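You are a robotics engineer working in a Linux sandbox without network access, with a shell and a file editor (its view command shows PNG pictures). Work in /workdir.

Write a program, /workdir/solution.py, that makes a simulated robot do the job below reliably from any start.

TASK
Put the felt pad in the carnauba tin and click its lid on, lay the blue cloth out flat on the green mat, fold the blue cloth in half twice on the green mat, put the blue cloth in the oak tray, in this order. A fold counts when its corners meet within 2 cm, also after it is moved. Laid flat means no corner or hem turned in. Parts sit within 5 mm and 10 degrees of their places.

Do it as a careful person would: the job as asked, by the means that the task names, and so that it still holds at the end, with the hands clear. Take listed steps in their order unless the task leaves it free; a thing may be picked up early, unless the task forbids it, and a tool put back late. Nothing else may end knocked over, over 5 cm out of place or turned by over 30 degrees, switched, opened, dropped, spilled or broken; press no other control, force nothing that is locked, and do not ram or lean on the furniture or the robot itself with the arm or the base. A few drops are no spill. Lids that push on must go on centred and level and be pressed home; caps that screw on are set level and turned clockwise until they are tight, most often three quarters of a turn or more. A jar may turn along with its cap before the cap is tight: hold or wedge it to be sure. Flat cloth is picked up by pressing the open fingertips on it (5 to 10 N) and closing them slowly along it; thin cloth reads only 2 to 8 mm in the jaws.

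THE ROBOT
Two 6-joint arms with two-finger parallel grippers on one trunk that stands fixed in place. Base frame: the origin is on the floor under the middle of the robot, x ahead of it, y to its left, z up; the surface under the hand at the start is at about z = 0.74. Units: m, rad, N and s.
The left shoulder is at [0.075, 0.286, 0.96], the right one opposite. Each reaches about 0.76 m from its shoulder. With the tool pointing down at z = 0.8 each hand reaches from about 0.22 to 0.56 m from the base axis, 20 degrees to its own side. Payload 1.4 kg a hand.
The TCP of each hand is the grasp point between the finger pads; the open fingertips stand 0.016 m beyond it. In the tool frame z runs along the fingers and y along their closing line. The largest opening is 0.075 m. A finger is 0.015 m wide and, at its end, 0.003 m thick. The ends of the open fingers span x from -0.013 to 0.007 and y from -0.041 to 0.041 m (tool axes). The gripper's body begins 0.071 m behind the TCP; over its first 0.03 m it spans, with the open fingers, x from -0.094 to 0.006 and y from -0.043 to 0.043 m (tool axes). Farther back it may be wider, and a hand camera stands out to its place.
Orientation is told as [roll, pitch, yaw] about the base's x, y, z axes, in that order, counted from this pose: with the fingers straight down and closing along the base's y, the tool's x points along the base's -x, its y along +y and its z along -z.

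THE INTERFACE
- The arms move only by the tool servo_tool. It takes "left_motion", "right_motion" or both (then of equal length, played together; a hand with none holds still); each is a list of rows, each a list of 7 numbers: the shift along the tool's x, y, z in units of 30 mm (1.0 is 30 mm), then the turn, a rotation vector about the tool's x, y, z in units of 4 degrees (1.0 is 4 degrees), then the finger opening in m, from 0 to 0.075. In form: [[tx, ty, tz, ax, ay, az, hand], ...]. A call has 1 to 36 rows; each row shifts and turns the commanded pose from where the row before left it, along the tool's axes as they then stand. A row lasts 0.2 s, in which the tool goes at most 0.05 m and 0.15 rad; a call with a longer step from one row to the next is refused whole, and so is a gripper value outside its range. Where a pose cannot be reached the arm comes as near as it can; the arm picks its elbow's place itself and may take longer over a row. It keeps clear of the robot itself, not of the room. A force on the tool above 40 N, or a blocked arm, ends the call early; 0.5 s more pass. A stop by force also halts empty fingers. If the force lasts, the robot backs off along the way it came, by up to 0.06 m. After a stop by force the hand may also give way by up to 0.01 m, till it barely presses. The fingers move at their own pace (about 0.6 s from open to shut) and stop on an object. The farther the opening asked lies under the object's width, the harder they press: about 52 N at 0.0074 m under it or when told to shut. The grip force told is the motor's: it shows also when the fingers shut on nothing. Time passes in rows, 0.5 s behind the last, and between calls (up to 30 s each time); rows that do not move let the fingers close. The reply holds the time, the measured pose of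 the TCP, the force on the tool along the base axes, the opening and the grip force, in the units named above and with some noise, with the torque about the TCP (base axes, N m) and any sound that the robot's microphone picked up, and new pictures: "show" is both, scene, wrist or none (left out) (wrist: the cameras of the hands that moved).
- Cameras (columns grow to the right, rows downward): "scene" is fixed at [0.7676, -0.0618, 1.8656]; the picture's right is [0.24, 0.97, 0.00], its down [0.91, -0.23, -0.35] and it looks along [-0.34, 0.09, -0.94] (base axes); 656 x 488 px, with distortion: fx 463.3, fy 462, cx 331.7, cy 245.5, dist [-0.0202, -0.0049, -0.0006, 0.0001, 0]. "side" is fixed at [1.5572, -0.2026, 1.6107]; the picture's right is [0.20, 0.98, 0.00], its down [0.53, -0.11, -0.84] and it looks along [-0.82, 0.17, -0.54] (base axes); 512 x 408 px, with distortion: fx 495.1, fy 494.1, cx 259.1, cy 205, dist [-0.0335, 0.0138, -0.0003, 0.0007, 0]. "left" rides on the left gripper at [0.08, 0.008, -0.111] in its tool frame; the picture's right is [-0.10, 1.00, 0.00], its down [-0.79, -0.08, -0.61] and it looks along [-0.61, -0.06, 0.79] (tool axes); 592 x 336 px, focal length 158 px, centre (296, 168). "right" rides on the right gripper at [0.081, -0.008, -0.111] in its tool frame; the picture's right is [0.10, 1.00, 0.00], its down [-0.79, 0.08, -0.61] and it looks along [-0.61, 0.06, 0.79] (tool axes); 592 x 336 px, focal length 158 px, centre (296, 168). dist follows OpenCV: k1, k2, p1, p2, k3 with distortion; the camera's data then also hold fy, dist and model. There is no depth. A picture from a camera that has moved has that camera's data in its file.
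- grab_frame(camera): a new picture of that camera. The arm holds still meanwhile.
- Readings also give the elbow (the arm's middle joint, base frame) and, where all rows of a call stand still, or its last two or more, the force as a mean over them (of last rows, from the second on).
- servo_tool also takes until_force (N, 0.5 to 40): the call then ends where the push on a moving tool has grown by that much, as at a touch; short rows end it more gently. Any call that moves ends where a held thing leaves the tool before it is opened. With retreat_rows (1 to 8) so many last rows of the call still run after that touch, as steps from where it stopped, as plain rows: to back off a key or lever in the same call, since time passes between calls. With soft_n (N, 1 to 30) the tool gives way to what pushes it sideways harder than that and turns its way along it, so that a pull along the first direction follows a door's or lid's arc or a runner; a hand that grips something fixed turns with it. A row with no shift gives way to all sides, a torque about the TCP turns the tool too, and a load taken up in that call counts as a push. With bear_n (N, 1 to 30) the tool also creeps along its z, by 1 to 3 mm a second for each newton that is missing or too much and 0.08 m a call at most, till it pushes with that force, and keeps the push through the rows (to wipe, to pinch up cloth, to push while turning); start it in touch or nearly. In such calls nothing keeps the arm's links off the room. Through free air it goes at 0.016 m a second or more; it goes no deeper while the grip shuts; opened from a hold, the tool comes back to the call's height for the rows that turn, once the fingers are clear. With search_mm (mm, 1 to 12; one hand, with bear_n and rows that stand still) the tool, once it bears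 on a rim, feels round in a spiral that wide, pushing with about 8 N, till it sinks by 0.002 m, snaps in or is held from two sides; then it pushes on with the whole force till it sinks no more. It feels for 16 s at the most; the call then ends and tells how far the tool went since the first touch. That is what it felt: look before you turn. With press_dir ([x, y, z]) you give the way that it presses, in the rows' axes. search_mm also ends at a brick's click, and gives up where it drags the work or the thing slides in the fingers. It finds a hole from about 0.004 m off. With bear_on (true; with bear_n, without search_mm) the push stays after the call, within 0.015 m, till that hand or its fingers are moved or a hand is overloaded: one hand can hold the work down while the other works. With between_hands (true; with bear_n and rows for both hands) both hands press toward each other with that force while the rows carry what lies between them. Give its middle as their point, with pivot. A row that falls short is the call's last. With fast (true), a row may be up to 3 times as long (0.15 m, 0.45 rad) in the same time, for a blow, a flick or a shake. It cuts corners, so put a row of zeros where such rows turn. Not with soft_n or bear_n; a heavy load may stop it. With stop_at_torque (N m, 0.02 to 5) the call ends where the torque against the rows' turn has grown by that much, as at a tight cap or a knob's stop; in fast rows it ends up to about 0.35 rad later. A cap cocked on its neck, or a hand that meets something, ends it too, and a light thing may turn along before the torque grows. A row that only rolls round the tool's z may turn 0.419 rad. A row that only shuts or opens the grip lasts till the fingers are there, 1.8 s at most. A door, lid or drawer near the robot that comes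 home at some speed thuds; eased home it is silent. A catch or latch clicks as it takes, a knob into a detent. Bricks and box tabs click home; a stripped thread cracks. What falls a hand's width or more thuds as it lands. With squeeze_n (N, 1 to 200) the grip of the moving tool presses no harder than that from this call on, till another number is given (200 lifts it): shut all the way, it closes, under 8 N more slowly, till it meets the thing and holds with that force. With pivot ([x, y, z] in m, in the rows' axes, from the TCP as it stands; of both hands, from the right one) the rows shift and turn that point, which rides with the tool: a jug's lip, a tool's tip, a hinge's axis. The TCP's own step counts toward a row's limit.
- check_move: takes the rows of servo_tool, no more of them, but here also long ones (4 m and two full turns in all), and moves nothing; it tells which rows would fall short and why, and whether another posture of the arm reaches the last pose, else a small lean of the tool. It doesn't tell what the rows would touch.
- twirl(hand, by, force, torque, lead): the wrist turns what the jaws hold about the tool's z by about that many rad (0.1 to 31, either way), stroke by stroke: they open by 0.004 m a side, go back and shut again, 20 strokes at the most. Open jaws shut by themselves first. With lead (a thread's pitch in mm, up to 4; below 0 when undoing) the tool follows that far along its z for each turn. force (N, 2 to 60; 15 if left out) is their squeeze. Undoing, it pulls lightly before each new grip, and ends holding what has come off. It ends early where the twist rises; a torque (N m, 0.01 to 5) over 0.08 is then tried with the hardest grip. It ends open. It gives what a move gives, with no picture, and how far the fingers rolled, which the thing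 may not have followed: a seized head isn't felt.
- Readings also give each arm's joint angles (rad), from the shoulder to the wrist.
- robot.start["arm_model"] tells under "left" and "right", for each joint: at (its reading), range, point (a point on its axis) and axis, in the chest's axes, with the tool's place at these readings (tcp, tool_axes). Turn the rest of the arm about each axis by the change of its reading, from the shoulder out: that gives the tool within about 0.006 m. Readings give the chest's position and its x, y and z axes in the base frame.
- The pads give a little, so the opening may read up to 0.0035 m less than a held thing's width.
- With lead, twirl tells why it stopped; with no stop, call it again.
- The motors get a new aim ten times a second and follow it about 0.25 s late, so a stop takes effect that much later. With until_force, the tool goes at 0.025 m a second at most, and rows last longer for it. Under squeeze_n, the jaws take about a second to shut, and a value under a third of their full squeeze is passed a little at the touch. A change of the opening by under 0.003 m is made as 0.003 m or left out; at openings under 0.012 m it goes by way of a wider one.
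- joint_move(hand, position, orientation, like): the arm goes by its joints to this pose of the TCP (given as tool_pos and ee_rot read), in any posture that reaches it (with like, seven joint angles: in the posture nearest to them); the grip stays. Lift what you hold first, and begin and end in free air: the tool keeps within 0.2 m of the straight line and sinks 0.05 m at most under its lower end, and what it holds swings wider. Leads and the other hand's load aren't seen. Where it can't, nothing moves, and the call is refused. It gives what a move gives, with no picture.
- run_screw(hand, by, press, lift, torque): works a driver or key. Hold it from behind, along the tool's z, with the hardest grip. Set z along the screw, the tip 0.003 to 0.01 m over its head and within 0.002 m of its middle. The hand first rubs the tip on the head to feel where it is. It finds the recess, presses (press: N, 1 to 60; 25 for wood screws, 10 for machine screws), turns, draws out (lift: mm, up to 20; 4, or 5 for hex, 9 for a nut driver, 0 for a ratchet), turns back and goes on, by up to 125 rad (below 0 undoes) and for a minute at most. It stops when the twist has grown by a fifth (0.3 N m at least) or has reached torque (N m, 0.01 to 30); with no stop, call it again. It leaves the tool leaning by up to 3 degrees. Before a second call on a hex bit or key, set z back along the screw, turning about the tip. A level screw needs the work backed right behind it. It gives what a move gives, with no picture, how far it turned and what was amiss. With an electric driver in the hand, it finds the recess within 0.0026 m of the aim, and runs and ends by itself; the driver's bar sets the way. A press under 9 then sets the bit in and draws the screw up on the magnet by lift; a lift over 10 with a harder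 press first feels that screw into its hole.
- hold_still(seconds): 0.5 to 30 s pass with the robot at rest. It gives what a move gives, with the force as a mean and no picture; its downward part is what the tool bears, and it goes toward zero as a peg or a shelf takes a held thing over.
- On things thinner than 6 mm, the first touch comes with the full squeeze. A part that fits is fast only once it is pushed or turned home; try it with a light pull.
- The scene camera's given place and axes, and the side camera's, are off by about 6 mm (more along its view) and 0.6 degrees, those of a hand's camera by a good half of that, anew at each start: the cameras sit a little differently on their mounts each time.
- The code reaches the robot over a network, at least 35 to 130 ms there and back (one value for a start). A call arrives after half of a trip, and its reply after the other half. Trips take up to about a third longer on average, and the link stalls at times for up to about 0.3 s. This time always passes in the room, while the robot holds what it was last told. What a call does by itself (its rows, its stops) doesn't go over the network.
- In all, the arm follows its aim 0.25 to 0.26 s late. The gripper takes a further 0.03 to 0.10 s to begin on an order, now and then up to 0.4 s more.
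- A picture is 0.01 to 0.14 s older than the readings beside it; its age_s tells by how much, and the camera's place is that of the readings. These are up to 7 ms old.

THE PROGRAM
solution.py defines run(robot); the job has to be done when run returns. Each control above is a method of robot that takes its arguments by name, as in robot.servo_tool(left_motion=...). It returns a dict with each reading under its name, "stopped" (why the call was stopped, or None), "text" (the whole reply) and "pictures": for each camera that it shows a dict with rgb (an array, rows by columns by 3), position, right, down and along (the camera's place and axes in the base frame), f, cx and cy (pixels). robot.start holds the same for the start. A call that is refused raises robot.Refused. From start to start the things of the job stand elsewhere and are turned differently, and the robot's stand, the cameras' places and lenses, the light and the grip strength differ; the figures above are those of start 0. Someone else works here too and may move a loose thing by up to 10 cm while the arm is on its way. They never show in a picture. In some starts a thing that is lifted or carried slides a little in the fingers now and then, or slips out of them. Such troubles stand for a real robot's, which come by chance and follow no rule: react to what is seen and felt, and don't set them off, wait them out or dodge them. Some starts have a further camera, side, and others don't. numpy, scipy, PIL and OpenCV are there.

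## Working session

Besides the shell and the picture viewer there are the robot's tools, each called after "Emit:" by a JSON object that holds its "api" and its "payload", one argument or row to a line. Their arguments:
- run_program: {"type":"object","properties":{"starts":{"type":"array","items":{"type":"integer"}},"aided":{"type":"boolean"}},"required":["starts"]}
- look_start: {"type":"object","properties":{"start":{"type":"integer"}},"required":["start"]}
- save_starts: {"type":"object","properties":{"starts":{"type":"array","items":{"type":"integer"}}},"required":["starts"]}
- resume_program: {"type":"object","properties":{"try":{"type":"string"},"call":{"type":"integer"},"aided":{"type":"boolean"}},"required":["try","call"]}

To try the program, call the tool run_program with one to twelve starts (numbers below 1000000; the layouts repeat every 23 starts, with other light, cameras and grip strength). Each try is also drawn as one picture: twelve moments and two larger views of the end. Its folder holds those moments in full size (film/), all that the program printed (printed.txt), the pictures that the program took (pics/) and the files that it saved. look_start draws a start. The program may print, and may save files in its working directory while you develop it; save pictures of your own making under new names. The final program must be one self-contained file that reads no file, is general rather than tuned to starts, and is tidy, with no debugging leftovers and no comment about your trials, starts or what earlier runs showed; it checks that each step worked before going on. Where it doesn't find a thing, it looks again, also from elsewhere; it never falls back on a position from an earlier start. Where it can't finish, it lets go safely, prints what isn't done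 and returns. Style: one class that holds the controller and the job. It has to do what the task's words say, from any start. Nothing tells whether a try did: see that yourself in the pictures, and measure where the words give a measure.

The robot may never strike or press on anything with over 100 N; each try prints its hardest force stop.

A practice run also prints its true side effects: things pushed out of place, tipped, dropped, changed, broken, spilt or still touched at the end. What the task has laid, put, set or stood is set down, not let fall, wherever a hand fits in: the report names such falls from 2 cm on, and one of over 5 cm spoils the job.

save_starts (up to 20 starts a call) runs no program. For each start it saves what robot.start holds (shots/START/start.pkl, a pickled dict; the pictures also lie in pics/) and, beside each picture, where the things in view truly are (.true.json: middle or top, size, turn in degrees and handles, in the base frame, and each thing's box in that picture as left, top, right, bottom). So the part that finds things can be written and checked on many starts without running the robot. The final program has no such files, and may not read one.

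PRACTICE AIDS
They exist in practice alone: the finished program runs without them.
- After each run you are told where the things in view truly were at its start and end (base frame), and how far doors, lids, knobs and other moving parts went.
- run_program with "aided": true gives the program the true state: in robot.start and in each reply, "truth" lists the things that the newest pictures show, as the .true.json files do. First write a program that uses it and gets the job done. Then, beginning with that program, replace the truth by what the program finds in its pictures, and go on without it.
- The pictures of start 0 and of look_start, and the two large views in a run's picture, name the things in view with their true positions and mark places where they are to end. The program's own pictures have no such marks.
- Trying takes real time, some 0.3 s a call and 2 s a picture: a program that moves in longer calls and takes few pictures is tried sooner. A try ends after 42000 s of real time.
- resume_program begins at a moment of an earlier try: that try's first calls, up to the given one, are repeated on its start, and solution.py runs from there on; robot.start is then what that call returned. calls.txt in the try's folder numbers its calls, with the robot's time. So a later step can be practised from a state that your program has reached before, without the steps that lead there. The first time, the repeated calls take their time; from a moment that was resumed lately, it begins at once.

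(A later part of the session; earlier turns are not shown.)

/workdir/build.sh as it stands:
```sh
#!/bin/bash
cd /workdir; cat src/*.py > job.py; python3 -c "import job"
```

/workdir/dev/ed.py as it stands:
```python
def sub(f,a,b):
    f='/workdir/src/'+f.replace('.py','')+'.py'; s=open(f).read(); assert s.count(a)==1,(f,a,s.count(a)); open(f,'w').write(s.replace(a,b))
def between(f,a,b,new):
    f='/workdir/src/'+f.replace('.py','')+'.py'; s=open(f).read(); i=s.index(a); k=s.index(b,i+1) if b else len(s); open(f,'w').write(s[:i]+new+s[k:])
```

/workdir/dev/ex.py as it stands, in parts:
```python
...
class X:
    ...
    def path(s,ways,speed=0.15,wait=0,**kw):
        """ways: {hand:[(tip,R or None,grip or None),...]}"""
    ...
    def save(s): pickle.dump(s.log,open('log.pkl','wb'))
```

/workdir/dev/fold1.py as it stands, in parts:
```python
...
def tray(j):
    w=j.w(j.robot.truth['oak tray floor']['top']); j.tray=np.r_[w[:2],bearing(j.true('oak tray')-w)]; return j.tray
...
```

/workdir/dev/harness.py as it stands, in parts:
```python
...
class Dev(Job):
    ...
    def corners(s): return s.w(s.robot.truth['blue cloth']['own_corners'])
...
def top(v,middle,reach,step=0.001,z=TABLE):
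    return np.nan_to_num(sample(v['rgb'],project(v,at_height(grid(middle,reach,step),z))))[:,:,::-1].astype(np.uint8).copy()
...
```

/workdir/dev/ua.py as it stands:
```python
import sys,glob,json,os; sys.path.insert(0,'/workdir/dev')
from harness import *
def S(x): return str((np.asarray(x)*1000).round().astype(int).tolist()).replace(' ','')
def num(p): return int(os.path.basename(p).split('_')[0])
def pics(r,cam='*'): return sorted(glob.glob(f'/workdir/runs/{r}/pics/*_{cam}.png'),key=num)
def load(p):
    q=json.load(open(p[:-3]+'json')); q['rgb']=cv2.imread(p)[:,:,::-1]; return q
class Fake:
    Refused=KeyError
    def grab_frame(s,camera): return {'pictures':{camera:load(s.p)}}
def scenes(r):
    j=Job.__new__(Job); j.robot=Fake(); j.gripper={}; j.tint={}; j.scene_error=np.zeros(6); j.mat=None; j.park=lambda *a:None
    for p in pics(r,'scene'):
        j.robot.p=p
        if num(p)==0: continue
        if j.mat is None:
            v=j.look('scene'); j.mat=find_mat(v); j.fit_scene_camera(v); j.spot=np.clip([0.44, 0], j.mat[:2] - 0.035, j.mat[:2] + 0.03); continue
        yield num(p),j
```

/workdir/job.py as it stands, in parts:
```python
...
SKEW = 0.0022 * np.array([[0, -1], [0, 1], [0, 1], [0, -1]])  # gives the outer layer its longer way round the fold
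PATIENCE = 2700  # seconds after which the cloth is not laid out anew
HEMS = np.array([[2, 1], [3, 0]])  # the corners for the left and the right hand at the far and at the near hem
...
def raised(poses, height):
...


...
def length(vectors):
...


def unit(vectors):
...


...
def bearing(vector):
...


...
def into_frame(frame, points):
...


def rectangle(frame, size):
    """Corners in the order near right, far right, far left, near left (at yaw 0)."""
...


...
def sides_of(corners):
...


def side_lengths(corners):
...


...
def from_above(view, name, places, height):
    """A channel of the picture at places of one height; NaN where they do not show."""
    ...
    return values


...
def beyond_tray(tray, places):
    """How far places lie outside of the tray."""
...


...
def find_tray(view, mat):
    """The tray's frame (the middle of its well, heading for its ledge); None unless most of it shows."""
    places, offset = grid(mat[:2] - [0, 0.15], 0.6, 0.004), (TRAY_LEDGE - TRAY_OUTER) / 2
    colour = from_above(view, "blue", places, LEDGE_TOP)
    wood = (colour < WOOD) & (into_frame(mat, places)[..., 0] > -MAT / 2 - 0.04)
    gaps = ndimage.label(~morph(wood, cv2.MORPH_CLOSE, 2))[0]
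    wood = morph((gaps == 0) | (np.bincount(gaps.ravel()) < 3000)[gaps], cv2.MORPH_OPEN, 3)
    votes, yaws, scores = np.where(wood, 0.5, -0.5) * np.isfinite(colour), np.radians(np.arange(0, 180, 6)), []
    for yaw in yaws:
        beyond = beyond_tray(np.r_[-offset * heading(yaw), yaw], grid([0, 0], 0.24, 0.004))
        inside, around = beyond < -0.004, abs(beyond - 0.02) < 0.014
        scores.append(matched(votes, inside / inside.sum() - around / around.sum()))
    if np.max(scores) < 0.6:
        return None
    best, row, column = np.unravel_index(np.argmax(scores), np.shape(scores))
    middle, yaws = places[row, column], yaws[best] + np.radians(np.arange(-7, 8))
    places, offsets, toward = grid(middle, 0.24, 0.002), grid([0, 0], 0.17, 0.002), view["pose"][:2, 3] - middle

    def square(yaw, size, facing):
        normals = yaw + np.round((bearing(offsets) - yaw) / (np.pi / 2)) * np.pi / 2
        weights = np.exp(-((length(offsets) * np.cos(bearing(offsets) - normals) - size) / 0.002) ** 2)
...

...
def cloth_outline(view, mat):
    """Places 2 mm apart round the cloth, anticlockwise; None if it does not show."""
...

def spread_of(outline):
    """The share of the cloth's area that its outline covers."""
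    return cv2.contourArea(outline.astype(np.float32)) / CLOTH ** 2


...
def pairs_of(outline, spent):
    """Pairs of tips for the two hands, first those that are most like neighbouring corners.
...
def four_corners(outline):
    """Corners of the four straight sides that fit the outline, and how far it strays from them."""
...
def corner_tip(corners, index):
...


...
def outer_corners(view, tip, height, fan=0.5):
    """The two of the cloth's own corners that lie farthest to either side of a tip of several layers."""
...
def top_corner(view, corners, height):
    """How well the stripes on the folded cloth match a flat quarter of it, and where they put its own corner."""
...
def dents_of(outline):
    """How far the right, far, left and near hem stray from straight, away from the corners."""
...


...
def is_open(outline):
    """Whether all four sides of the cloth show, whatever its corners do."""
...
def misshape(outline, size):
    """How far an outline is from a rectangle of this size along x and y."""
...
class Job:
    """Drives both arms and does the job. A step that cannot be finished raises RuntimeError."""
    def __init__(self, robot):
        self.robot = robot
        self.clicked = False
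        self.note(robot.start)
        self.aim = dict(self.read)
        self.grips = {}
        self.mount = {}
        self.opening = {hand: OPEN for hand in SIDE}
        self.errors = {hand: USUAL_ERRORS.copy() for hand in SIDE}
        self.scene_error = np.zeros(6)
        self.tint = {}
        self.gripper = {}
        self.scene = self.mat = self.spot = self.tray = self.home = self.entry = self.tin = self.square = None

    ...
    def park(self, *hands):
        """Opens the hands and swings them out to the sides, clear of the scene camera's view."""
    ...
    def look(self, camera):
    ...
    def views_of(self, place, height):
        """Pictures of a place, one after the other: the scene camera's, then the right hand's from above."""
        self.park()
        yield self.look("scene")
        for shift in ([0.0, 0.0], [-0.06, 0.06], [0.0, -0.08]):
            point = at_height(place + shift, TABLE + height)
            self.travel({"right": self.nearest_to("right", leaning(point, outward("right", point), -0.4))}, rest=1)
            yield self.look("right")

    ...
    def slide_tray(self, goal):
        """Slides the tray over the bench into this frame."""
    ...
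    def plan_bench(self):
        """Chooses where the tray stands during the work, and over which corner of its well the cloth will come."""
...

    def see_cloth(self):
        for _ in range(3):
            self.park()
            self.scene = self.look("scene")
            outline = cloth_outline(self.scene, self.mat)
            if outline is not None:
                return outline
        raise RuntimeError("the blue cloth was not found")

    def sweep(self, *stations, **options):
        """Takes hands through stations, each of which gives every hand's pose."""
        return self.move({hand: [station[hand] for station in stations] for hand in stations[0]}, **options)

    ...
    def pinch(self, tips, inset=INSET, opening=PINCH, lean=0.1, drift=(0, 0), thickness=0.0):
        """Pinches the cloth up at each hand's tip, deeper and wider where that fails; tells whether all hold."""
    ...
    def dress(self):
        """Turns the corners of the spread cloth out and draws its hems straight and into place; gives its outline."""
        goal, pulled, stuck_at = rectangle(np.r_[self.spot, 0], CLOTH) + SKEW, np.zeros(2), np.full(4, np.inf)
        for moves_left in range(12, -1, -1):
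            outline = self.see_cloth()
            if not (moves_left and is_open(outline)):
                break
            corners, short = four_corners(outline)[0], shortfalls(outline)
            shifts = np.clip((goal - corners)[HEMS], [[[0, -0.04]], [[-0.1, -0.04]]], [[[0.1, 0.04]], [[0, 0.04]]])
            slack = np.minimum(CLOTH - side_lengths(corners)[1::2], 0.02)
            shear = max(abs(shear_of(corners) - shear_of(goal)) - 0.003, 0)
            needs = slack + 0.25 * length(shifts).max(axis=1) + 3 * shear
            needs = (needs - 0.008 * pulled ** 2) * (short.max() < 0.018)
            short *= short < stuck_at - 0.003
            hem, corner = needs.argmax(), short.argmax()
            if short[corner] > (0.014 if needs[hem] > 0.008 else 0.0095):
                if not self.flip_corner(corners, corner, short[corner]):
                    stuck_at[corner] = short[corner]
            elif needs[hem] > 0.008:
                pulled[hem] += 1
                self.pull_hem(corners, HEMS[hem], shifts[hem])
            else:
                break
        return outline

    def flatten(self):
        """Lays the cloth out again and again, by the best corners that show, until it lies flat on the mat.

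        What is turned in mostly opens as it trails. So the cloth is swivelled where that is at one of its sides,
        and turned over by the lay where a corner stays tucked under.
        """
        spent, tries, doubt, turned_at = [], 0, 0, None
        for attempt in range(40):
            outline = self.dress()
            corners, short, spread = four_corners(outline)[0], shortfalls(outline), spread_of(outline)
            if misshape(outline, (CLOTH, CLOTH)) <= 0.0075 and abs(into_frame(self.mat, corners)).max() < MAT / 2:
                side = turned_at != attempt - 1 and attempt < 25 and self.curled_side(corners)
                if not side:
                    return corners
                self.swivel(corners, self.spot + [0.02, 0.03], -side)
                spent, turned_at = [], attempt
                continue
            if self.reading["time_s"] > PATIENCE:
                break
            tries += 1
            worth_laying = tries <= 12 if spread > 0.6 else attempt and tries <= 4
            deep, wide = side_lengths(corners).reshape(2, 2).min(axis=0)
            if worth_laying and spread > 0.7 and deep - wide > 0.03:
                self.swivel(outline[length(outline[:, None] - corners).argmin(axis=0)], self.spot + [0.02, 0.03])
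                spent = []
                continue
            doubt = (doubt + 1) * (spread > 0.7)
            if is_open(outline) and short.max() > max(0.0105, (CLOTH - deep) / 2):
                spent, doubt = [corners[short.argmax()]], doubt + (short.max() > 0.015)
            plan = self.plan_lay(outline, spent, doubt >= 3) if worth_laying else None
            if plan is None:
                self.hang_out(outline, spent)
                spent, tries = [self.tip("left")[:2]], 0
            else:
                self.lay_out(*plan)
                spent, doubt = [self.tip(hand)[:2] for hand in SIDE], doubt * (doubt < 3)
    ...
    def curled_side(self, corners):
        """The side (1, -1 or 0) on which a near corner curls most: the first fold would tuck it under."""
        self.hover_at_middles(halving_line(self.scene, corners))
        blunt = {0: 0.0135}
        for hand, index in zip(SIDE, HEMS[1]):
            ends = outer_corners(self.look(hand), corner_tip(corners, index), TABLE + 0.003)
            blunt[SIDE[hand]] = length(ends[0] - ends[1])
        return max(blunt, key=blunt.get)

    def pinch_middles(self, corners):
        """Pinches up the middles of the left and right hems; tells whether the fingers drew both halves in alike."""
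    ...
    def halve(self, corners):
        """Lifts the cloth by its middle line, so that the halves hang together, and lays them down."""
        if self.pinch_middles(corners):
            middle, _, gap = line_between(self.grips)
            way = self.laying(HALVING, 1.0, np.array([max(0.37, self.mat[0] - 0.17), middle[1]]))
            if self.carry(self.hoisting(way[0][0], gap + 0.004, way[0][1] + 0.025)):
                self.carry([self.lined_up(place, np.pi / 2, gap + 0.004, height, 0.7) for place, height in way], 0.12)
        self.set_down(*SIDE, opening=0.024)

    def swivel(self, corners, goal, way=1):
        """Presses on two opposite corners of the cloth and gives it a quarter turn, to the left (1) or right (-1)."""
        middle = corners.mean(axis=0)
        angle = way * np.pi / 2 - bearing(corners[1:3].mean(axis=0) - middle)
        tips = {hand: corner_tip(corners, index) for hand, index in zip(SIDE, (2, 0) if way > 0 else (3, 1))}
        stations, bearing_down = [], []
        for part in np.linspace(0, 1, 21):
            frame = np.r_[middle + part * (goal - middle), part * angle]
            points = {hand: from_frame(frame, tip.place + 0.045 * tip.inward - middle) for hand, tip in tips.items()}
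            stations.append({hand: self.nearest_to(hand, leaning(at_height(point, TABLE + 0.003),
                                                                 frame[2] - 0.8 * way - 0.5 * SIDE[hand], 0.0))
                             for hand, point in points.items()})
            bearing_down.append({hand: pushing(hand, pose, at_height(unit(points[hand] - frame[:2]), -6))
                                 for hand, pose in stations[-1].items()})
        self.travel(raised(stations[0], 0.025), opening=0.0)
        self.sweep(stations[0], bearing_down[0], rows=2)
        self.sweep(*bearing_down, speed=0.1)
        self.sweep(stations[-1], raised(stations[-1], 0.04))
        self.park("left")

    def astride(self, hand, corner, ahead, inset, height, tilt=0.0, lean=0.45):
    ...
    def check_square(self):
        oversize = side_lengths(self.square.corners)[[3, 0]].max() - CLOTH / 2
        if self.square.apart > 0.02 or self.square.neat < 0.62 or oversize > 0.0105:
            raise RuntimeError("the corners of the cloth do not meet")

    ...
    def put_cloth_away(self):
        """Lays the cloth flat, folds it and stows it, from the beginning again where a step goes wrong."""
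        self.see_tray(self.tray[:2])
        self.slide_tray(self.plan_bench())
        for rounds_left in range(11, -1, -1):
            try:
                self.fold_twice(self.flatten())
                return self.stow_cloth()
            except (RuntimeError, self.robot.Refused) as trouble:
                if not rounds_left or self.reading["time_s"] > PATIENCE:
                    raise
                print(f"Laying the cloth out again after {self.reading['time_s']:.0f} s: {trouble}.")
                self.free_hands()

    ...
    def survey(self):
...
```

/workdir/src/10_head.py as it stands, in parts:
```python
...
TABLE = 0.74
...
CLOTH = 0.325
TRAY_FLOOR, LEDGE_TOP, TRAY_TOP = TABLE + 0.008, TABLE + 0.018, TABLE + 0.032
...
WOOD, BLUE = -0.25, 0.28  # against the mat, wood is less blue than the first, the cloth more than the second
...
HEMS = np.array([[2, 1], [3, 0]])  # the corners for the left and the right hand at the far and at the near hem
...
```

View /workdir/view/m.png

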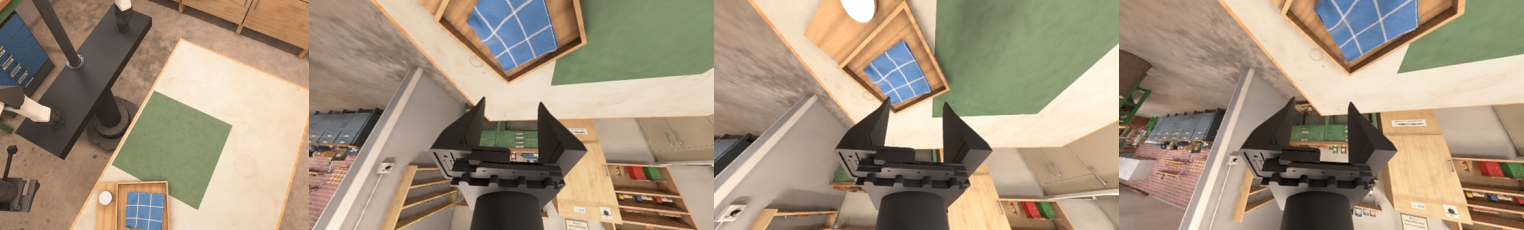

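```bash
cd /workdir; cat > dev/e.py <<'E'
from ed import *
sub('40_tray_vision','''    votes, yaws, scores = np.where(wood, 0.5, -0.5) * np.isfinite(colour), np.radians(np.arange(0, 180, 6)), []
''','''    votes = np.where(wood, 0.5, -0.5 * (colour < BLUE)) * np.isfinite(colour)
    yaws, scores = np.radians(np.arange(0, 180, 6)), []
''')
sub('60_tray','([0.0, 0.0], [-0.06, 0.06], [0.0, -0.08])','([0.0, 0.0], [-0.06, 0.06], [-0.16, 0.08], [0.0, -0.08])')
sub('70_cloth','''            if worth_laying and spread > 0.7 and deep - wide > 0.03:
                self.swivel(outline[length(outline[:, None] - corners).argmin(axis=0)], self.spot + [0.02, 0.03])
                spent = []
                continue
            doubt = (doubt + 1) * (spread > 0.7)
''','''            dents = dents_of(outline) * is_open(outline)
            rolled_side = unturned and dents[::2].max() > max(0.0075, *dents[1::2])
            if worth_laying and spread > 0.7 and (deep - wide > 0.03 or rolled_side):
                self.swivel(outline[length(outline[:, None] - corners).argmin(axis=0)], self.spot + [0.02, 0.03])
                spent, turned_at = [], attempt
                continue
            doubt = (doubt + 1) * (spread > 0.7)
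            if dents[1::2].max() > 0.0075:
                spent, doubt = corners[HEMS[dents[1::2].argmax()]], doubt + 1
''')
sub('70_cloth','''            if is_open(outline) and short.max() > max(0.0105''','''            elif is_open(outline) and short.max() > max(0.0105''')
sub('70_cloth','''            if misshape(outline, (CLOTH, CLOTH)) <= 0.0075 and''','''            unturned = turned_at != attempt - 1
            if misshape(outline, (CLOTH, CLOTH)) <= 0.0075 and''')
sub('70_cloth','side = turned_at != attempt - 1 and attempt < 25','side = unturned and attempt < 25')
sub('70_cloth','''        """The side (1, -1 or 0) on which a near corner curls most: the first fold would tuck it under."""
''','''        """The side (1 or -1) on which a near corner curls most: the first fold would tuck it under.

        Gives 0 where neither curls much and the side hems are free of creases from a failed pinch.
        """
''')
sub('70_cloth','blunt = {0: 0.0135}','blunt = {} if self.creased else {0: 0.0135}')
sub('70_cloth','''        if self.pinch_middles(corners):
''','''        self.creased = not self.pinch_middles(corners)
        if not self.creased:
''')
sub('50_ctrl','self.clicked = False\n','self.clicked = self.creased = False\n')
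sub('70_cloth','''        self.sweep(stations[-1], raised(stations[-1], 0.04))
''','''        self.sweep(stations[-1], raised(stations[-1], 0.04))
        self.creased = False
''')
sub('70_cloth','(needs - 0.008 * pulled ** 2) * (short.max() < 0.018)','(np.minimum(needs, 0.05) - 0.008 * pulled ** 2) * (short.max() < 0.018)')
sub('70_cloth','''        oversize = side_lengths(self.square.corners)[[3, 0]].max() - CLOTH / 2
        if self.square.apart > 0.02 or self.square.neat < 0.62 or oversize > 0.0105:
''','''        too_wide, too_long = side_lengths(self.square.corners)[[3, 0]] - CLOTH / 2
        if self.square.apart > 0.02 or self.square.neat < 0.62 or too_wide > 0.0185 or too_long > 0.0105:
''')
sub('70_cloth','for rounds_left in range(11, -1, -1):','for rounds_left in range(40, -1, -1):')
E
cd dev; python e.py; cd ..; ./build.sh; cat > dev/u6.py <<'E'
import sys; sys.path.insert(0,'/workdir/dev')
from ua import *
for r in sorted(glob.glob('/workdir/runs/21[78]_*')):
    r=os.path.basename(r); P=pics(r,'scene'); out=[]
    for n,j in scenes(r):
        if n in (num(P[2]),num(P[len(P)//2]),num(P[-2]),num(P[-1])): t=find_tray(j.look('scene'),j.mat); out.append('NONE' if t is None else '%.0f,%.0f'%(100*t[0],100*t[1]))
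    print(r[-3:],*out,end=' | ')
E
python dev/u6.py
```

```text
300 51,-49 51,-49 51,-49 51,-49 | 301 41,-51 41,-58 41,-58 41,-52 | 302 43,-51 51,-51 51,-51 44,-52 | 303 48,-30 48,-42 48,-42 49,-30 | 304 48,-45 52,-45 52,-45 49,-45 | 305 40,-29 37,-33 37,-33 40,-29 | 306 43,-47 43,-47 43,-47 43,-47 | 307 47,-40 54,-40 54,-40 48,-40 | 308 33,-43 33,-51 33,-51 33,-44 | 309 42,-37 42,-46 42,-46 42,-38 | 310 44,-24 48,-36 NONE 45,-24 | 311 35,-36 NONE NONE 35,-36 | 312 34,-40 48,-45 48,-45 34,-39 | 313 45,-45 58,-44 47,-45 47,-45 | 314 51,-41 51,-42 51,-42 51,-42 | 315 58,-32 57,-44 NONE NONE | 316 50,-39 50,-47 50,-47 51,-39 | 317 49,-51 46,-54 46,-54 48,-51 | 318 57,-46 57,-52 57,-52 58,-47 | 319 49,-41 58,-49 58,-49 50,-41 | 320 54,-33 54,-40 54,-40 54,-33 | 321 48,-35 48,-41 48,-41 48,-36 | 322 36,-37 36,-37 36,-37 36,-37 | 323 50,-47 50,-47 50,-47 50,-47 | 
```

```bash
cd /workdir; cat > dev/u7.py <<'E'
import sys; sys.path.insert(0,'/workdir/dev')
from ua import *
import inspect,job
src=inspect.getsource(job.find_tray).replace("    if np.max(scores) < 0.6:","    global VOTES; VOTES=votes; print('score %.2f'%np.max(scores),end=' ')\n    if np.max(scores) < 0.3:"); exec(src,job.__dict__); I=[]
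for r,k in (('217_start310',-2),('217_start311',-2),('218_start315',-1),('217_start301',-2),('218_start319',-2)):
    P=pics(r,'scene')
    for n,j in scenes(r):
        if n==num(P[k]):
            v=j.look('scene'); print(r,job.find_tray(v,j.mat)); I.append(np.vstack([top(v,j.mat[:2]-[0,.15],.6,.004)[60:240,:250],np.dstack([((job.VOTES+.5)*255).astype(np.uint8)]*3)[60:240,:250]]))
cv2.imwrite('view/m.png',np.hstack(I))
E
python dev/u7.py
```

```text
score 0.51 217_start310 [ 0.482 -0.35  -0.419]
score 0.45 217_start311 [ 0.417 -0.479  1.047]
score 0.53 218_start315 [ 0.568 -0.438 -2.635]
score 0.64 217_start301 [ 0.41  -0.576  2.059]
score 0.97 218_start319 [ 0.579 -0.49  -1.676]
```

View /workdir/view/m.png

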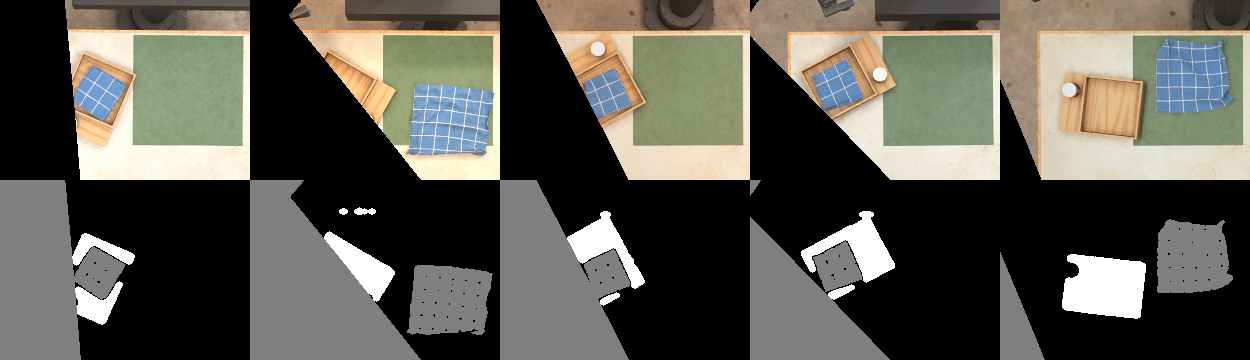

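```bash
cd /workdir; cat > dev/t19.py <<'E'
import sys; sys.path.insert(0,'/workdir/dev')
from ua import *
R=pickle.load(open('/workdir/dev/R.pkl','rb')); D=pickle.load(open('/workdir/dev/D.pkl','rb')); R=[r for r,d in zip(R,D) if d['tray'] and not d['dup']]
FIN={313:[[0.419,-0.355],[0.415,-0.356],[0.409,-0.365],[0.413,-0.361]],316:[[0.484,-0.286],[0.473,-0.291],[0.472,-0.294],[0.483,-0.284]],318:[[0.604,-0.341],[0.603,-0.341],[0.611,-0.356],[0.61,-0.347]],321:[[0.499,-0.255],[0.497,-0.257],[0.503,-0.255],[0.492,-0.261]],322:[[0.412,-0.31],[0.417,-0.321],[0.415,-0.311],[0.403,-0.315]],323:[[0.508,-0.384],[0.506,-0.383],[0.516,-0.374],[0.512,-0.375]]}
for s,t in FIN.items():
    t=np.array(t)
    for n,j in scenes(f'218_start{s}'): pass
    v=j.look('scene'); c=four_corners(cloth_outline(v,j.mat))[0]; R.append(dict(name=str(s),t=t,c=np.roll(c,-length(c-t.mean(0)).argmin(),axis=0),lv=TRAY_FLOOR,v=v))
X=[]
for r in R:
    v={k:(x.astype(np.float32) if k in('rgb','blue') else x) for k,x in r['v'].items()}; c,t,lv=r['c'],r['t'],r['lv']; cam=v['pose'][:3,3]
    up=lambda h:cam[:2]+(c-cam[:2])*(cam[2]-h)/(cam[2]-TABLE-.003); c2=up(lv+.004)
    e=outer_corners(v,corner_tip(c2,0),lv+.004); neat,tp=top_corner(v,c2,lv+.008); a=max(length(e[0]-e[1])-.003,*length(e-tp)); q=into_frame(np.r_[tp,bearing(c2[0]-c2[2])-np.pi/4],c2[0])
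    if neat>.58 and a<.027: X.append(1000*np.r_[length(t[:,None,:2]-t[:,:2]).max(),a,length(c[0]-tp),length(c2[0]-tp),side_lengths(c2)[[3,0]]-CLOTH/2,q,length(c2[0]-c2[2])-length(c2[1]-c2[3])])
X=np.array(X); X=X[np.argsort(X[:,0])]; np.save('/workdir/dev/X.npy',X); Y=np.minimum(X[:,0],26); bad=X[:,0]>20
for name,z in (('a',X[:,1]),('b',X[:,2]),('b2',X[:,3]),('b2+.5s',X[:,3]+.5*X[:,4:6].max(1)),('a+b2',X[:,1]+X[:,3]),('b2+.5sl',X[:,3]+.5*X[:,5])): print(name,np.corrcoef(z,Y)[0,1].round(2),'auc',(z[bad,None]>z[~bad]).mean().round(3))
print(*['%d:%d,%d,%d/%d'%tuple(x[[0,1,3,4,5]].round()) for x in X])
E
python dev/t19.py
```

```text
a 0.68 auc 0.813
b 0.67 auc 0.852
b2 0.63 auc 0.818
b2+.5s 0.63 auc 0.841
a+b2 0.71 auc 0.86
b2+.5sl 0.63 auc 0.82
7:12,7,-2/4 7:3,3,-9/-6 8:14,12,-4/3 9:11,2,-6/-6 9:9,8,-6/-3 10:11,13,7/0 10:15,18,5/-1 10:9,10,-5/-7 10:12,13,2/-2 10:15,11,-11/-5 11:7,7,-1/-2 11:17,13,-5/2 11:11,8,-5/-5 11:6,5,-8/-9 11:10,12,-3/1 12:17,13,-6/-5 12:11,14,2/0 13:12,13,-6/2 13:10,11,-3/0 13:17,19,-6/-3 13:12,11,-19/-5 14:13,10,-2/7 14:15,10,-20/-3 14:17,21,11/5 14:16,16,-4/-6 15:7,10,-6/-1 15:16,10,-7/-3 15:9,12,-8/-1 15:16,17,-5/-2 16:16,16,-2/-4 16:20,12,4/-4 16:16,19,13/1 16:8,7,-4/5 16:15,14,1/-1 17:14,13,-7/-5 17:18,26,13/6 17:20,12,7/0 18:17,16,-6/-7 18:20,20,-7/3 18:19,21,7/-1 19:18,9,1/4 20:18,12,1/7 22:19,19,-2/2 22:14,21,0/7 22:23,21,3/8 23:14,14,8/-9 23:22,19,-5/5 23:22,22,-5/7 24:12,16,6/-5 24:22,24,-4/7 28:26,26,-4/6 29:15,18,1/7 31:26,8,-4/-3 31:22,21,1/3 32:13,17,0/-1 35:24,24,1/19
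```

```bash
cd /workdir; cat > dev/e.py <<'E'
from ed import *
between('70_cloth','    def see_cloth(self):','    def sweep(','''    def see_cloth(self):
        """The cloth's outline; a hand goes to look where it lies in the tray beyond the scene camera's view."""
        for view in self.views_of(self.tray[:2] + [-0.05, 0.05], 0.26):
            outline = cloth_outline(view, self.mat)
            if outline is not None and (cut_off(view, outline) & (beyond_tray(self.tray, outline) < 0)).sum() < 15:
                self.scene = view
                self.park()
                return outline
        raise RuntimeError("the blue cloth was not found")

''')
sub('42_cloth_vision','def spread_of(','''def cut_off(view, outline):
    """Which places of an outline lie at the edge of what the picture shows."""
    return np.isnan(from_above(view, "blue", outline + 0.006 * unit(outline - outline.mean(axis=0)), TABLE + 0.003))


def spread_of(''')
sub('60_tray','[-0.06, 0.06], [-0.16, 0.08], [0.0, -0.08]','[-0.05, 0.05], [-0.13, 0.06], [0.0, -0.08]')
sub('70_cloth','attempt and tries <= 4','attempt and tries <= 3')
sub('10_head','PATIENCE = 2700','PATIENCE = 3400')
E
cd dev; python e.py; cd ..; ./build.sh; awk 'length>120' job.py; grep -n "def unit" -A3 job.py; grep -n "def sample" -A8 job.py; sed -n 1,54p dev/harness.py | grep -n "def drive" -A22; cat > solution.py <<'E'
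import sys; sys.path.insert(0,'/workdir')
from job import *
def run(robot):
    j=Job(robot); j.survey(); j.slide_tray(j.plan_bench()); print('tray',j.tray)
    o=np.concatenate([np.linspace(a,b,80) for a,b in sides_of(rectangle(j.tray,.18))])
    for v in j.views_of(j.tray[:2]+[-.05,.05],.26): print(j.reading['time_s'],cut_off(v,o).sum(),v['pose'][:3,3].round(2),find_tray(v,j.mat))
    j.park()
E
```

```text
136:def unit(vectors):
137-    return vectors / (length(vectors)[..., None] + 1e-12)
138-
139-
338:def sample(image, pixels):
339-    """The image at a 2-D array of pixel places; NaN outside of it."""
340-    return cv2.remap(image.astype(np.float32), pixels.astype(np.float32), None, cv2.INTER_LINEAR,
341-                     borderMode=cv2.BORDER_CONSTANT, borderValue=(np.nan,) * 4)
342-
343-
344-def grid(middle, reach, step):
345-    """A square of places on the table; its rows run with x, its columns with y."""
346-    line = np.arange(-reach, reach + step / 2, step)
46:def drive(robot,fn,resume=None,cls=Dev):
47-    out=sys.stdout; sys.stdout=open('log.txt','w',buffering=1); shutil.copy('/workdir/job.py','job_used.py'); t=time.time()
48-    j=cls(robot,state_at(*resume) if resume else None); msg=None
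49-    if resume: j.robot.n=resume[1]
50-    try: msg=fn(j)
51-    except Exception as e: traceback.print_exc(file=sys.stdout); msg='EXC '+repr(e)
52-    finally:
53-        j.robot.states[j.robot.n]={k:v for k,v in j.__dict__.items() if k not in('robot','views','scene')}
54-        pickle.dump(j.views,open('views.pkl','wb')); pickle.dump(j.robot.states,open('states.pkl','wb')); print('RESULT',msg); sys.stdout=out
```

```bash
cd /workdir; cat > dev/e.py <<'E'
from ed import *
sub('42_cloth_vision','''    return np.isnan(from_above(view, "blue", outline + 0.006 * unit(outline - outline.mean(axis=0)), TABLE + 0.003))
''','''    around = outline + 0.006 * unit(outline - outline.mean(axis=0))
    return np.isnan(from_above(view, "blue", around[None], TABLE + 0.003))[0]
''')
E
cd dev; python e.py; cd ..; ./build.sh; sed -i 's/j.park=lambda \*a:None/j.park=lambda *a:None; j.see_cloth=lambda:plain(j)/' dev/ua.py; cat >> dev/ua.py <<'E'

def plain(j):
    j.scene=j.look('scene'); o=cloth_outline(j.scene,j.mat)
    if o is None: raise RuntimeError
    return o
E
cat > dev/u8.py <<'E'
import sys; sys.path.insert(0,'/workdir/dev')
from ua import *
for r in ('217_start310','218_start315','217_start301'):
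    for n,j in scenes(r):
        if n==num(pics(r,'scene')[-2]): o=j.see_cloth(); print(r,cut_off(j.scene,o).sum())
O={n:j.see_cloth() for n,j in scenes('218_start319') if n in(223,273,980,1137,510)}
seq=iter(O.values()); j.dress=lambda:next(seq); j.reading={'time_s':0}
j.swivel=lambda *a:print('swivel',S(a[0])); j.plan_lay=lambda o,sp,t:print('lay',S(sp),t,S([x.place for x in pairs_of(o,sp)[0][0].values()])) or (0,0); j.lay_out=lambda *a:0
try: j.flatten()
except StopIteration: pass
tiny=np.concatenate([np.linspace(a,b,30) for a,b in sides_of(np.array([[0,0],[.05,0],[.06,.01],[0,.3]]))]); print(dents_of(tiny))
E
python dev/u8.py
```

```text
217_start310 17
218_start315 48
217_start301 0
swivel [[322,-313],[639,-312],[630,8],[322,-5]]
lay [] False [[317,-7],[323,-323]]Traceback (most recent call last):
  File "/workdir/dev/u8.py", line 9, in <module>
    try: j.flatten()
         ~~~~~~~~~^^
  File "/workdir/job.py", line 1528, in flatten
    spent, doubt = [self.tip(hand)[:2] for hand in SIDE], doubt * (doubt < 3)
                    ~~~~~~~~^^^^^^
  File "/workdir/job.py", line 764, in tip
    return self.pose(hand)[:3, 3]
           ~~~~~~~~~^^^^^^
  File "/workdir/job.py", line 758, in pose
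    return self.corrected(hand, self.read[hand])
                                ^^^^^^^^^
AttributeError: 'Job' object has no attribute 'read'
```

Emit:
{"api": "run_program", "payload": {
  "starts": [311,315,301],
  "aided": true
}}

```text
start 311: the program ran to its end; ended at 70 s after 44 calls; force stops 0; side effects: none; picture: runs/219_start311/film.png
truly, at the start (base frame, m): felt pad middle [0.382, -0.345, 0.757], turned 147.0 degrees; carnauba tin lid middle [0.4, -0.197, 0.765], turned 57.0 degrees; blue cloth middle [0.4, 0.231, 0.76], its own corners [[0.376, 0.287, 0.741], [0.306, 0.224, 0.741], [0.427, 0.244, 0.786], [0.46, 0.341, 0.741]], 21% lying open; green mat top [0.42, -0.08, 0.74], turned -90.0 degrees; oak tray top [0.353, -0.352, 0.748], turned 147.0 degrees; oak tray middle [0.376, -0.317, 0.756], turned 147.0 degrees; carnauba wax tin middle [0.48, -0.248, 0.769], turned 147.0 degrees
truly, at the end (base frame, m): felt pad middle [0.452, -0.471, 0.757], turned 150.0 degrees; carnauba tin lid middle [0.463, -0.322, 0.765], turned 60.0 degrees; blue cloth middle [0.4, 0.231, 0.76], its own corners [[0.376, 0.287, 0.741], [0.306, 0.224, 0.741], [0.427, 0.244, 0.786], [0.46, 0.341, 0.741]], 21% lying open; green mat top [0.42, -0.08, 0.74], turned -90.0 degrees; oak tray top [0.423, -0.48, 0.748], turned 150.0 degrees; oak tray middle [0.444, -0.443, 0.756], turned 150.0 degrees
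tray [ 0.42309589 -0.48659916  1.02974426]
54.0 195 [ 0.56 -0.27  1.85] None
57.1 0 [ 0.28 -0.41  1.11] [ 0.41909589 -0.48459916  1.02974426]
60.1 20 [ 0.24 -0.37  1.11] [ 0.41909589 -0.48259916  1.02974426]
63.1 62 [ 0.16 -0.36  1.11] [ 0.42109589 -0.48459916  1.02974426]
66.6 0 [ 0.28 -0.46  1.1 ] [ 0.42109589 -0.48459916  1.02974426]

start 315: the program ran to its end; ended at 71 s after 43 calls; force stops 0; side effects: none; picture: runs/219_start315/film.png
truly, at the start (base frame, m): felt pad middle [0.563, -0.334, 0.757], turned -63.0 degrees; carnauba tin lid middle [0.472, -0.453, 0.765], turned -153.0 degrees; blue cloth middle [0.628, 0.244, 0.757], its own corners [[0.571, 0.268, 0.741], [0.553, 0.182, 0.758], [0.742, 0.267, 0.741], [0.665, 0.367, 0.741]], 27% lying open; green mat top [0.57, -0.13, 0.74], turned -90.0 degrees; oak tray top [0.591, -0.342, 0.748], turned -63.0 degrees; carnauba wax tin middle [0.43, -0.368, 0.769], turned -63.0 degrees; oak tray middle [0.554, -0.361, 0.756], turned -63.0 degrees
truly, at the end (base frame, m): felt pad middle [0.543, -0.448, 0.757], turned -62.0 degrees; carnauba tin lid middle [0.456, -0.568, 0.765], turned -152.0 degrees; blue cloth middle [0.628, 0.244, 0.757], its own corners [[0.571, 0.268, 0.741], [0.553, 0.182, 0.758], [0.742, 0.267, 0.741], [0.665, 0.367, 0.741]], 27% lying open; green mat top [0.57, -0.13, 0.74], turned -90.0 degrees; oak tray top [0.572, -0.455, 0.748], turned -62.0 degrees; carnauba wax tin middle [0.411, -0.485, 0.769], turned -62.0 degrees; oak tray middle [0.535, -0.475, 0.756], turned -62.0 degrees
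tray [ 0.56816486 -0.43797646 -2.65290046]
50.9 88 [ 0.62 -0.41  1.82] [ 0.56816486 -0.43797646 -2.65290046]
56.5 50 [ 0.39 -0.37  1.09] [ 0.57016486 -0.44197646 -2.63544717]
59.6 27 [ 0.37 -0.34  1.11] [ 0.57016486 -0.43997646 -2.63544717]
62.7 53 [ 0.3  -0.33  1.12] [ 0.57016486 -0.43997646 -2.63544717]
66.5 85 [ 0.39 -0.43  1.08] [ 0.57016486 -0.44397646 -2.63544717]

start 301: the program ran to its end; ended at 102 s after 63 calls; force stops 0; side effects: none; picture: runs/219_start301/film.png
truly, at the start (base frame, m): felt pad middle [0.4, -0.487, 0.757], turned -152.0 degrees; carnauba tin lid middle [0.28, -0.398, 0.765], turned 118.0 degrees; blue cloth middle [0.446, 0.201, 0.76], its own corners [[0.408, 0.254, 0.741], [0.347, 0.184, 0.757], [0.532, 0.161, 0.741], [0.526, 0.308, 0.741]], 24% lying open; green mat top [0.42, -0.18, 0.74], turned -90.0 degrees; oak tray top [0.392, -0.515, 0.748], turned -152.0 degrees; carnauba wax tin middle [0.364, -0.354, 0.769], turned -152.0 degrees; oak tray middle [0.373, -0.478, 0.756], turned -152.0 degrees
truly, at the end (base frame, m): felt pad middle [0.402, -0.538, 0.757], turned -153.0 degrees; carnauba tin lid middle [0.283, -0.448, 0.765], turned 117.0 degrees; blue cloth middle [0.446, 0.201, 0.76], its own corners [[0.408, 0.254, 0.741], [0.347, 0.184, 0.757], [0.532, 0.161, 0.741], [0.526, 0.308, 0.741]], 24% lying open; green mat top [0.42, -0.18, 0.74], turned -90.0 degrees; oak tray top [0.394, -0.567, 0.748], turned -153.0 degrees; oak tray middle [0.375, -0.529, 0.756], turned -153.0 degrees; carnauba wax tin middle [0.368, -0.405, 0.769], turned -153.0 degrees
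tray [ 0.40994619 -0.56397564  2.05948852]
83.5 0 [ 0.74 -0.51  2.2 ] [ 0.40994619 -0.56397564  2.05948852]
88.0 0 [ 0.28 -0.46  1.11] [ 0.41394619 -0.56397564  2.04203522]
91.1 24 [ 0.23 -0.42  1.12] [ 0.41394619 -0.56597564  2.05948852]
94.4 37 [ 0.17 -0.4   1.12] [ 0.41194619 -0.56597564  2.05948852]
98.1 40 [ 0.28 -0.52  1.1 ] [ 0.41194619 -0.56597564  2.04203522]
```

```bash
cd /workdir; cat > dev/e.py <<'E'
from ed import *
between('70_cloth','        for view in self.views_of(self.tray[:2] + [-0.05','    def sweep(','''        sightings = []
        for view in self.views_of(self.tray[:2] + [-0.05, 0.05], 0.26):
            outline = cloth_outline(view, self.mat)
            if outline is not None:
                hidden = np.sum(cut_off(view, outline) & (beyond_tray(self.tray, outline) < 0))
                sightings.append((hidden, view, outline))
                if hidden < 20:
                    break
        self.park()
        if not sightings:
            raise RuntimeError("the blue cloth was not found")
        _, self.scene, outline = min(sightings, key=lambda sighting: sighting[0])
        return outline

''')
sub('10_head','PATIENCE = 3400','PATIENCE = 3600')
E
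cd dev; python e.py; cd ..; ./build.sh; sed -i 's/j.lay_out=lambda \*a:0/j.lay_out=lambda *a:0; j.tip=lambda h:np.zeros(3)/' dev/u8.py; cat >> dev/u8.py <<'E'
j.tray=find_tray(j.look('scene'),j.mat); print(Job.see_cloth(j).shape)
E
python dev/u8.py; grep -n "def flatten" -A46 job.py | cut -d- -f2- | tail -41; cp job.py solution.py; cp job.py dev/job_batch3.py; python -m pyflakes job.py 2>&1 | head -3
```

```text
217_start310 17
218_start315 48
217_start301 0
swivel [[322,-313],[639,-312],[630,8],[322,-5]]
lay [] False [[317,-7],[323,-323]]
lay [[625,-5],[638,-302]] True [[323,10],[316,-311]]
lay [[322,2],[349,-317]] False [[628,-5],[636,-317]]
lay [[627,16],[653,-305]] True [[326,-8],[349,-323]]
[0.    0.029 0.    0.029]
(306, 2)
        spent, tries, doubt, turned_at = [], 0, 0, None
        for attempt in range(40):
            outline = self.dress()
            corners, short, spread = four_corners(outline)[0], shortfalls(outline), spread_of(outline)
            unturned = turned_at != attempt - 1
            if misshape(outline, (CLOTH, CLOTH)) <= 0.0075 and abs(into_frame(self.mat, corners)).max() < MAT / 2:
                side = unturned and attempt < 25 and self.curled_side(corners)
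                if not side:
                    return corners
                self.swivel(corners, self.spot + [0.02, 0.03], -side)
                spent, turned_at = [], attempt
                continue
            if self.reading["time_s"] > PATIENCE:
                break
            tries += 1
            worth_laying = tries <= 12 if spread > 0.6 else attempt and tries <= 3
            deep, wide = side_lengths(corners).reshape(2, 2).min(axis=0)
            dents = dents_of(outline) * is_open(outline)
            rolled_side = unturned and dents[::2].max() > max(0.0075, *dents[1::2])
            if worth_laying and spread > 0.7 and (deep - wide > 0.03 or rolled_side):
                self.swivel(outline[length(outline[:, None] - corners).argmin(axis=0)], self.spot + [0.02, 0.03])
                spent, turned_at = [], attempt
                continue
            doubt = (doubt + 1) * (spread > 0.7)
            if dents[1::2].max() > 0.0075:
                spent, doubt = corners[HEMS[dents[1::2].argmax()]], doubt + 1
            elif is_open(outline) and short.max() > max(0.0105, (CLOTH - deep) / 2):
                spent, doubt = [corners[short.argmax()]], doubt + (short.max() > 0.015)
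            plan = self.plan_lay(outline, spent, doubt >= 3) if worth_laying else None
            if plan is None:
                self.hang_out(outline, spent)
                spent, tries = [self.tip("left")[:2]], 0
            else:
                self.lay_out(*plan)
                spent, doubt = [self.tip(hand)[:2] for hand in SIDE], doubt * (doubt < 3)
        raise RuntimeError("the cloth would not lie flat")

    def hover_at_middles(self, tips):
        grips = {hand: self.grip_at(hand, tip, 0.018) for hand, tip in tips.items()}
        return all(pose is not None for pose in grips.values()) and self.hover(grips, MIDDLE_PINCH)
python3.13: No module named pyflakes
```

```bash
cd /workdir; cat > dev/u9.py <<'E'
import sys; sys.path.insert(0,'/workdir/dev')
from ua import *
A=[]
for r in sorted(glob.glob('/workdir/runs/21[78]_*')):
    r=os.path.basename(r); W=[num(p) for p in pics(r,'left')]; P=[num(p) for p in pics(r,'scene')]+[1e9]; Rr=[num(p) for p in pics(r,'right')]
    for n,j in scenes(r):
        nx=P[P.index(n)+1]
        if n<140 or not any(n<k<nx and k+1 in Rr for k in W): continue
        o=j.see_cloth()
        if misshape(o,(CLOTH,CLOTH))<=.0075: A.append(dents_of(o).max()*1000)
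print(np.sort(A).round(1)[::-1][:25],len(A))
E
python dev/u9.py
```

```text
[7.4 6.9 5.8 5.5 5.2 5.  4.9 4.8 4.5 4.5 4.3 4.1 4.  4.  3.9 3.8 3.8 3.8 3.7 3.7 3.7 3.6 3.6 3.6 3.6] 133
```

```bash
cd /workdir; ls; wc -l solution.py; diff solution.py job.py && echo same; grep -n "PATIENCE" solution.py
```

```text
__pycache__
build.sh
dev
job.py
pics
runs
shots
solution.py
src
src_old_064
src_old_067
src_old_068
src_old_093
src_old_101
src_old_147
src_old_157
src_old_167
src_old_174
src_old_182
src_old_185
src_old_189
start0
view
1813 solution.py
same
48:PATIENCE = 3600  # seconds after which the cloth is not laid out anew
1512:            if self.reading["time_s"] > PATIENCE:
1776:                if not rounds_left or self.reading["time_s"] > PATIENCE:
```

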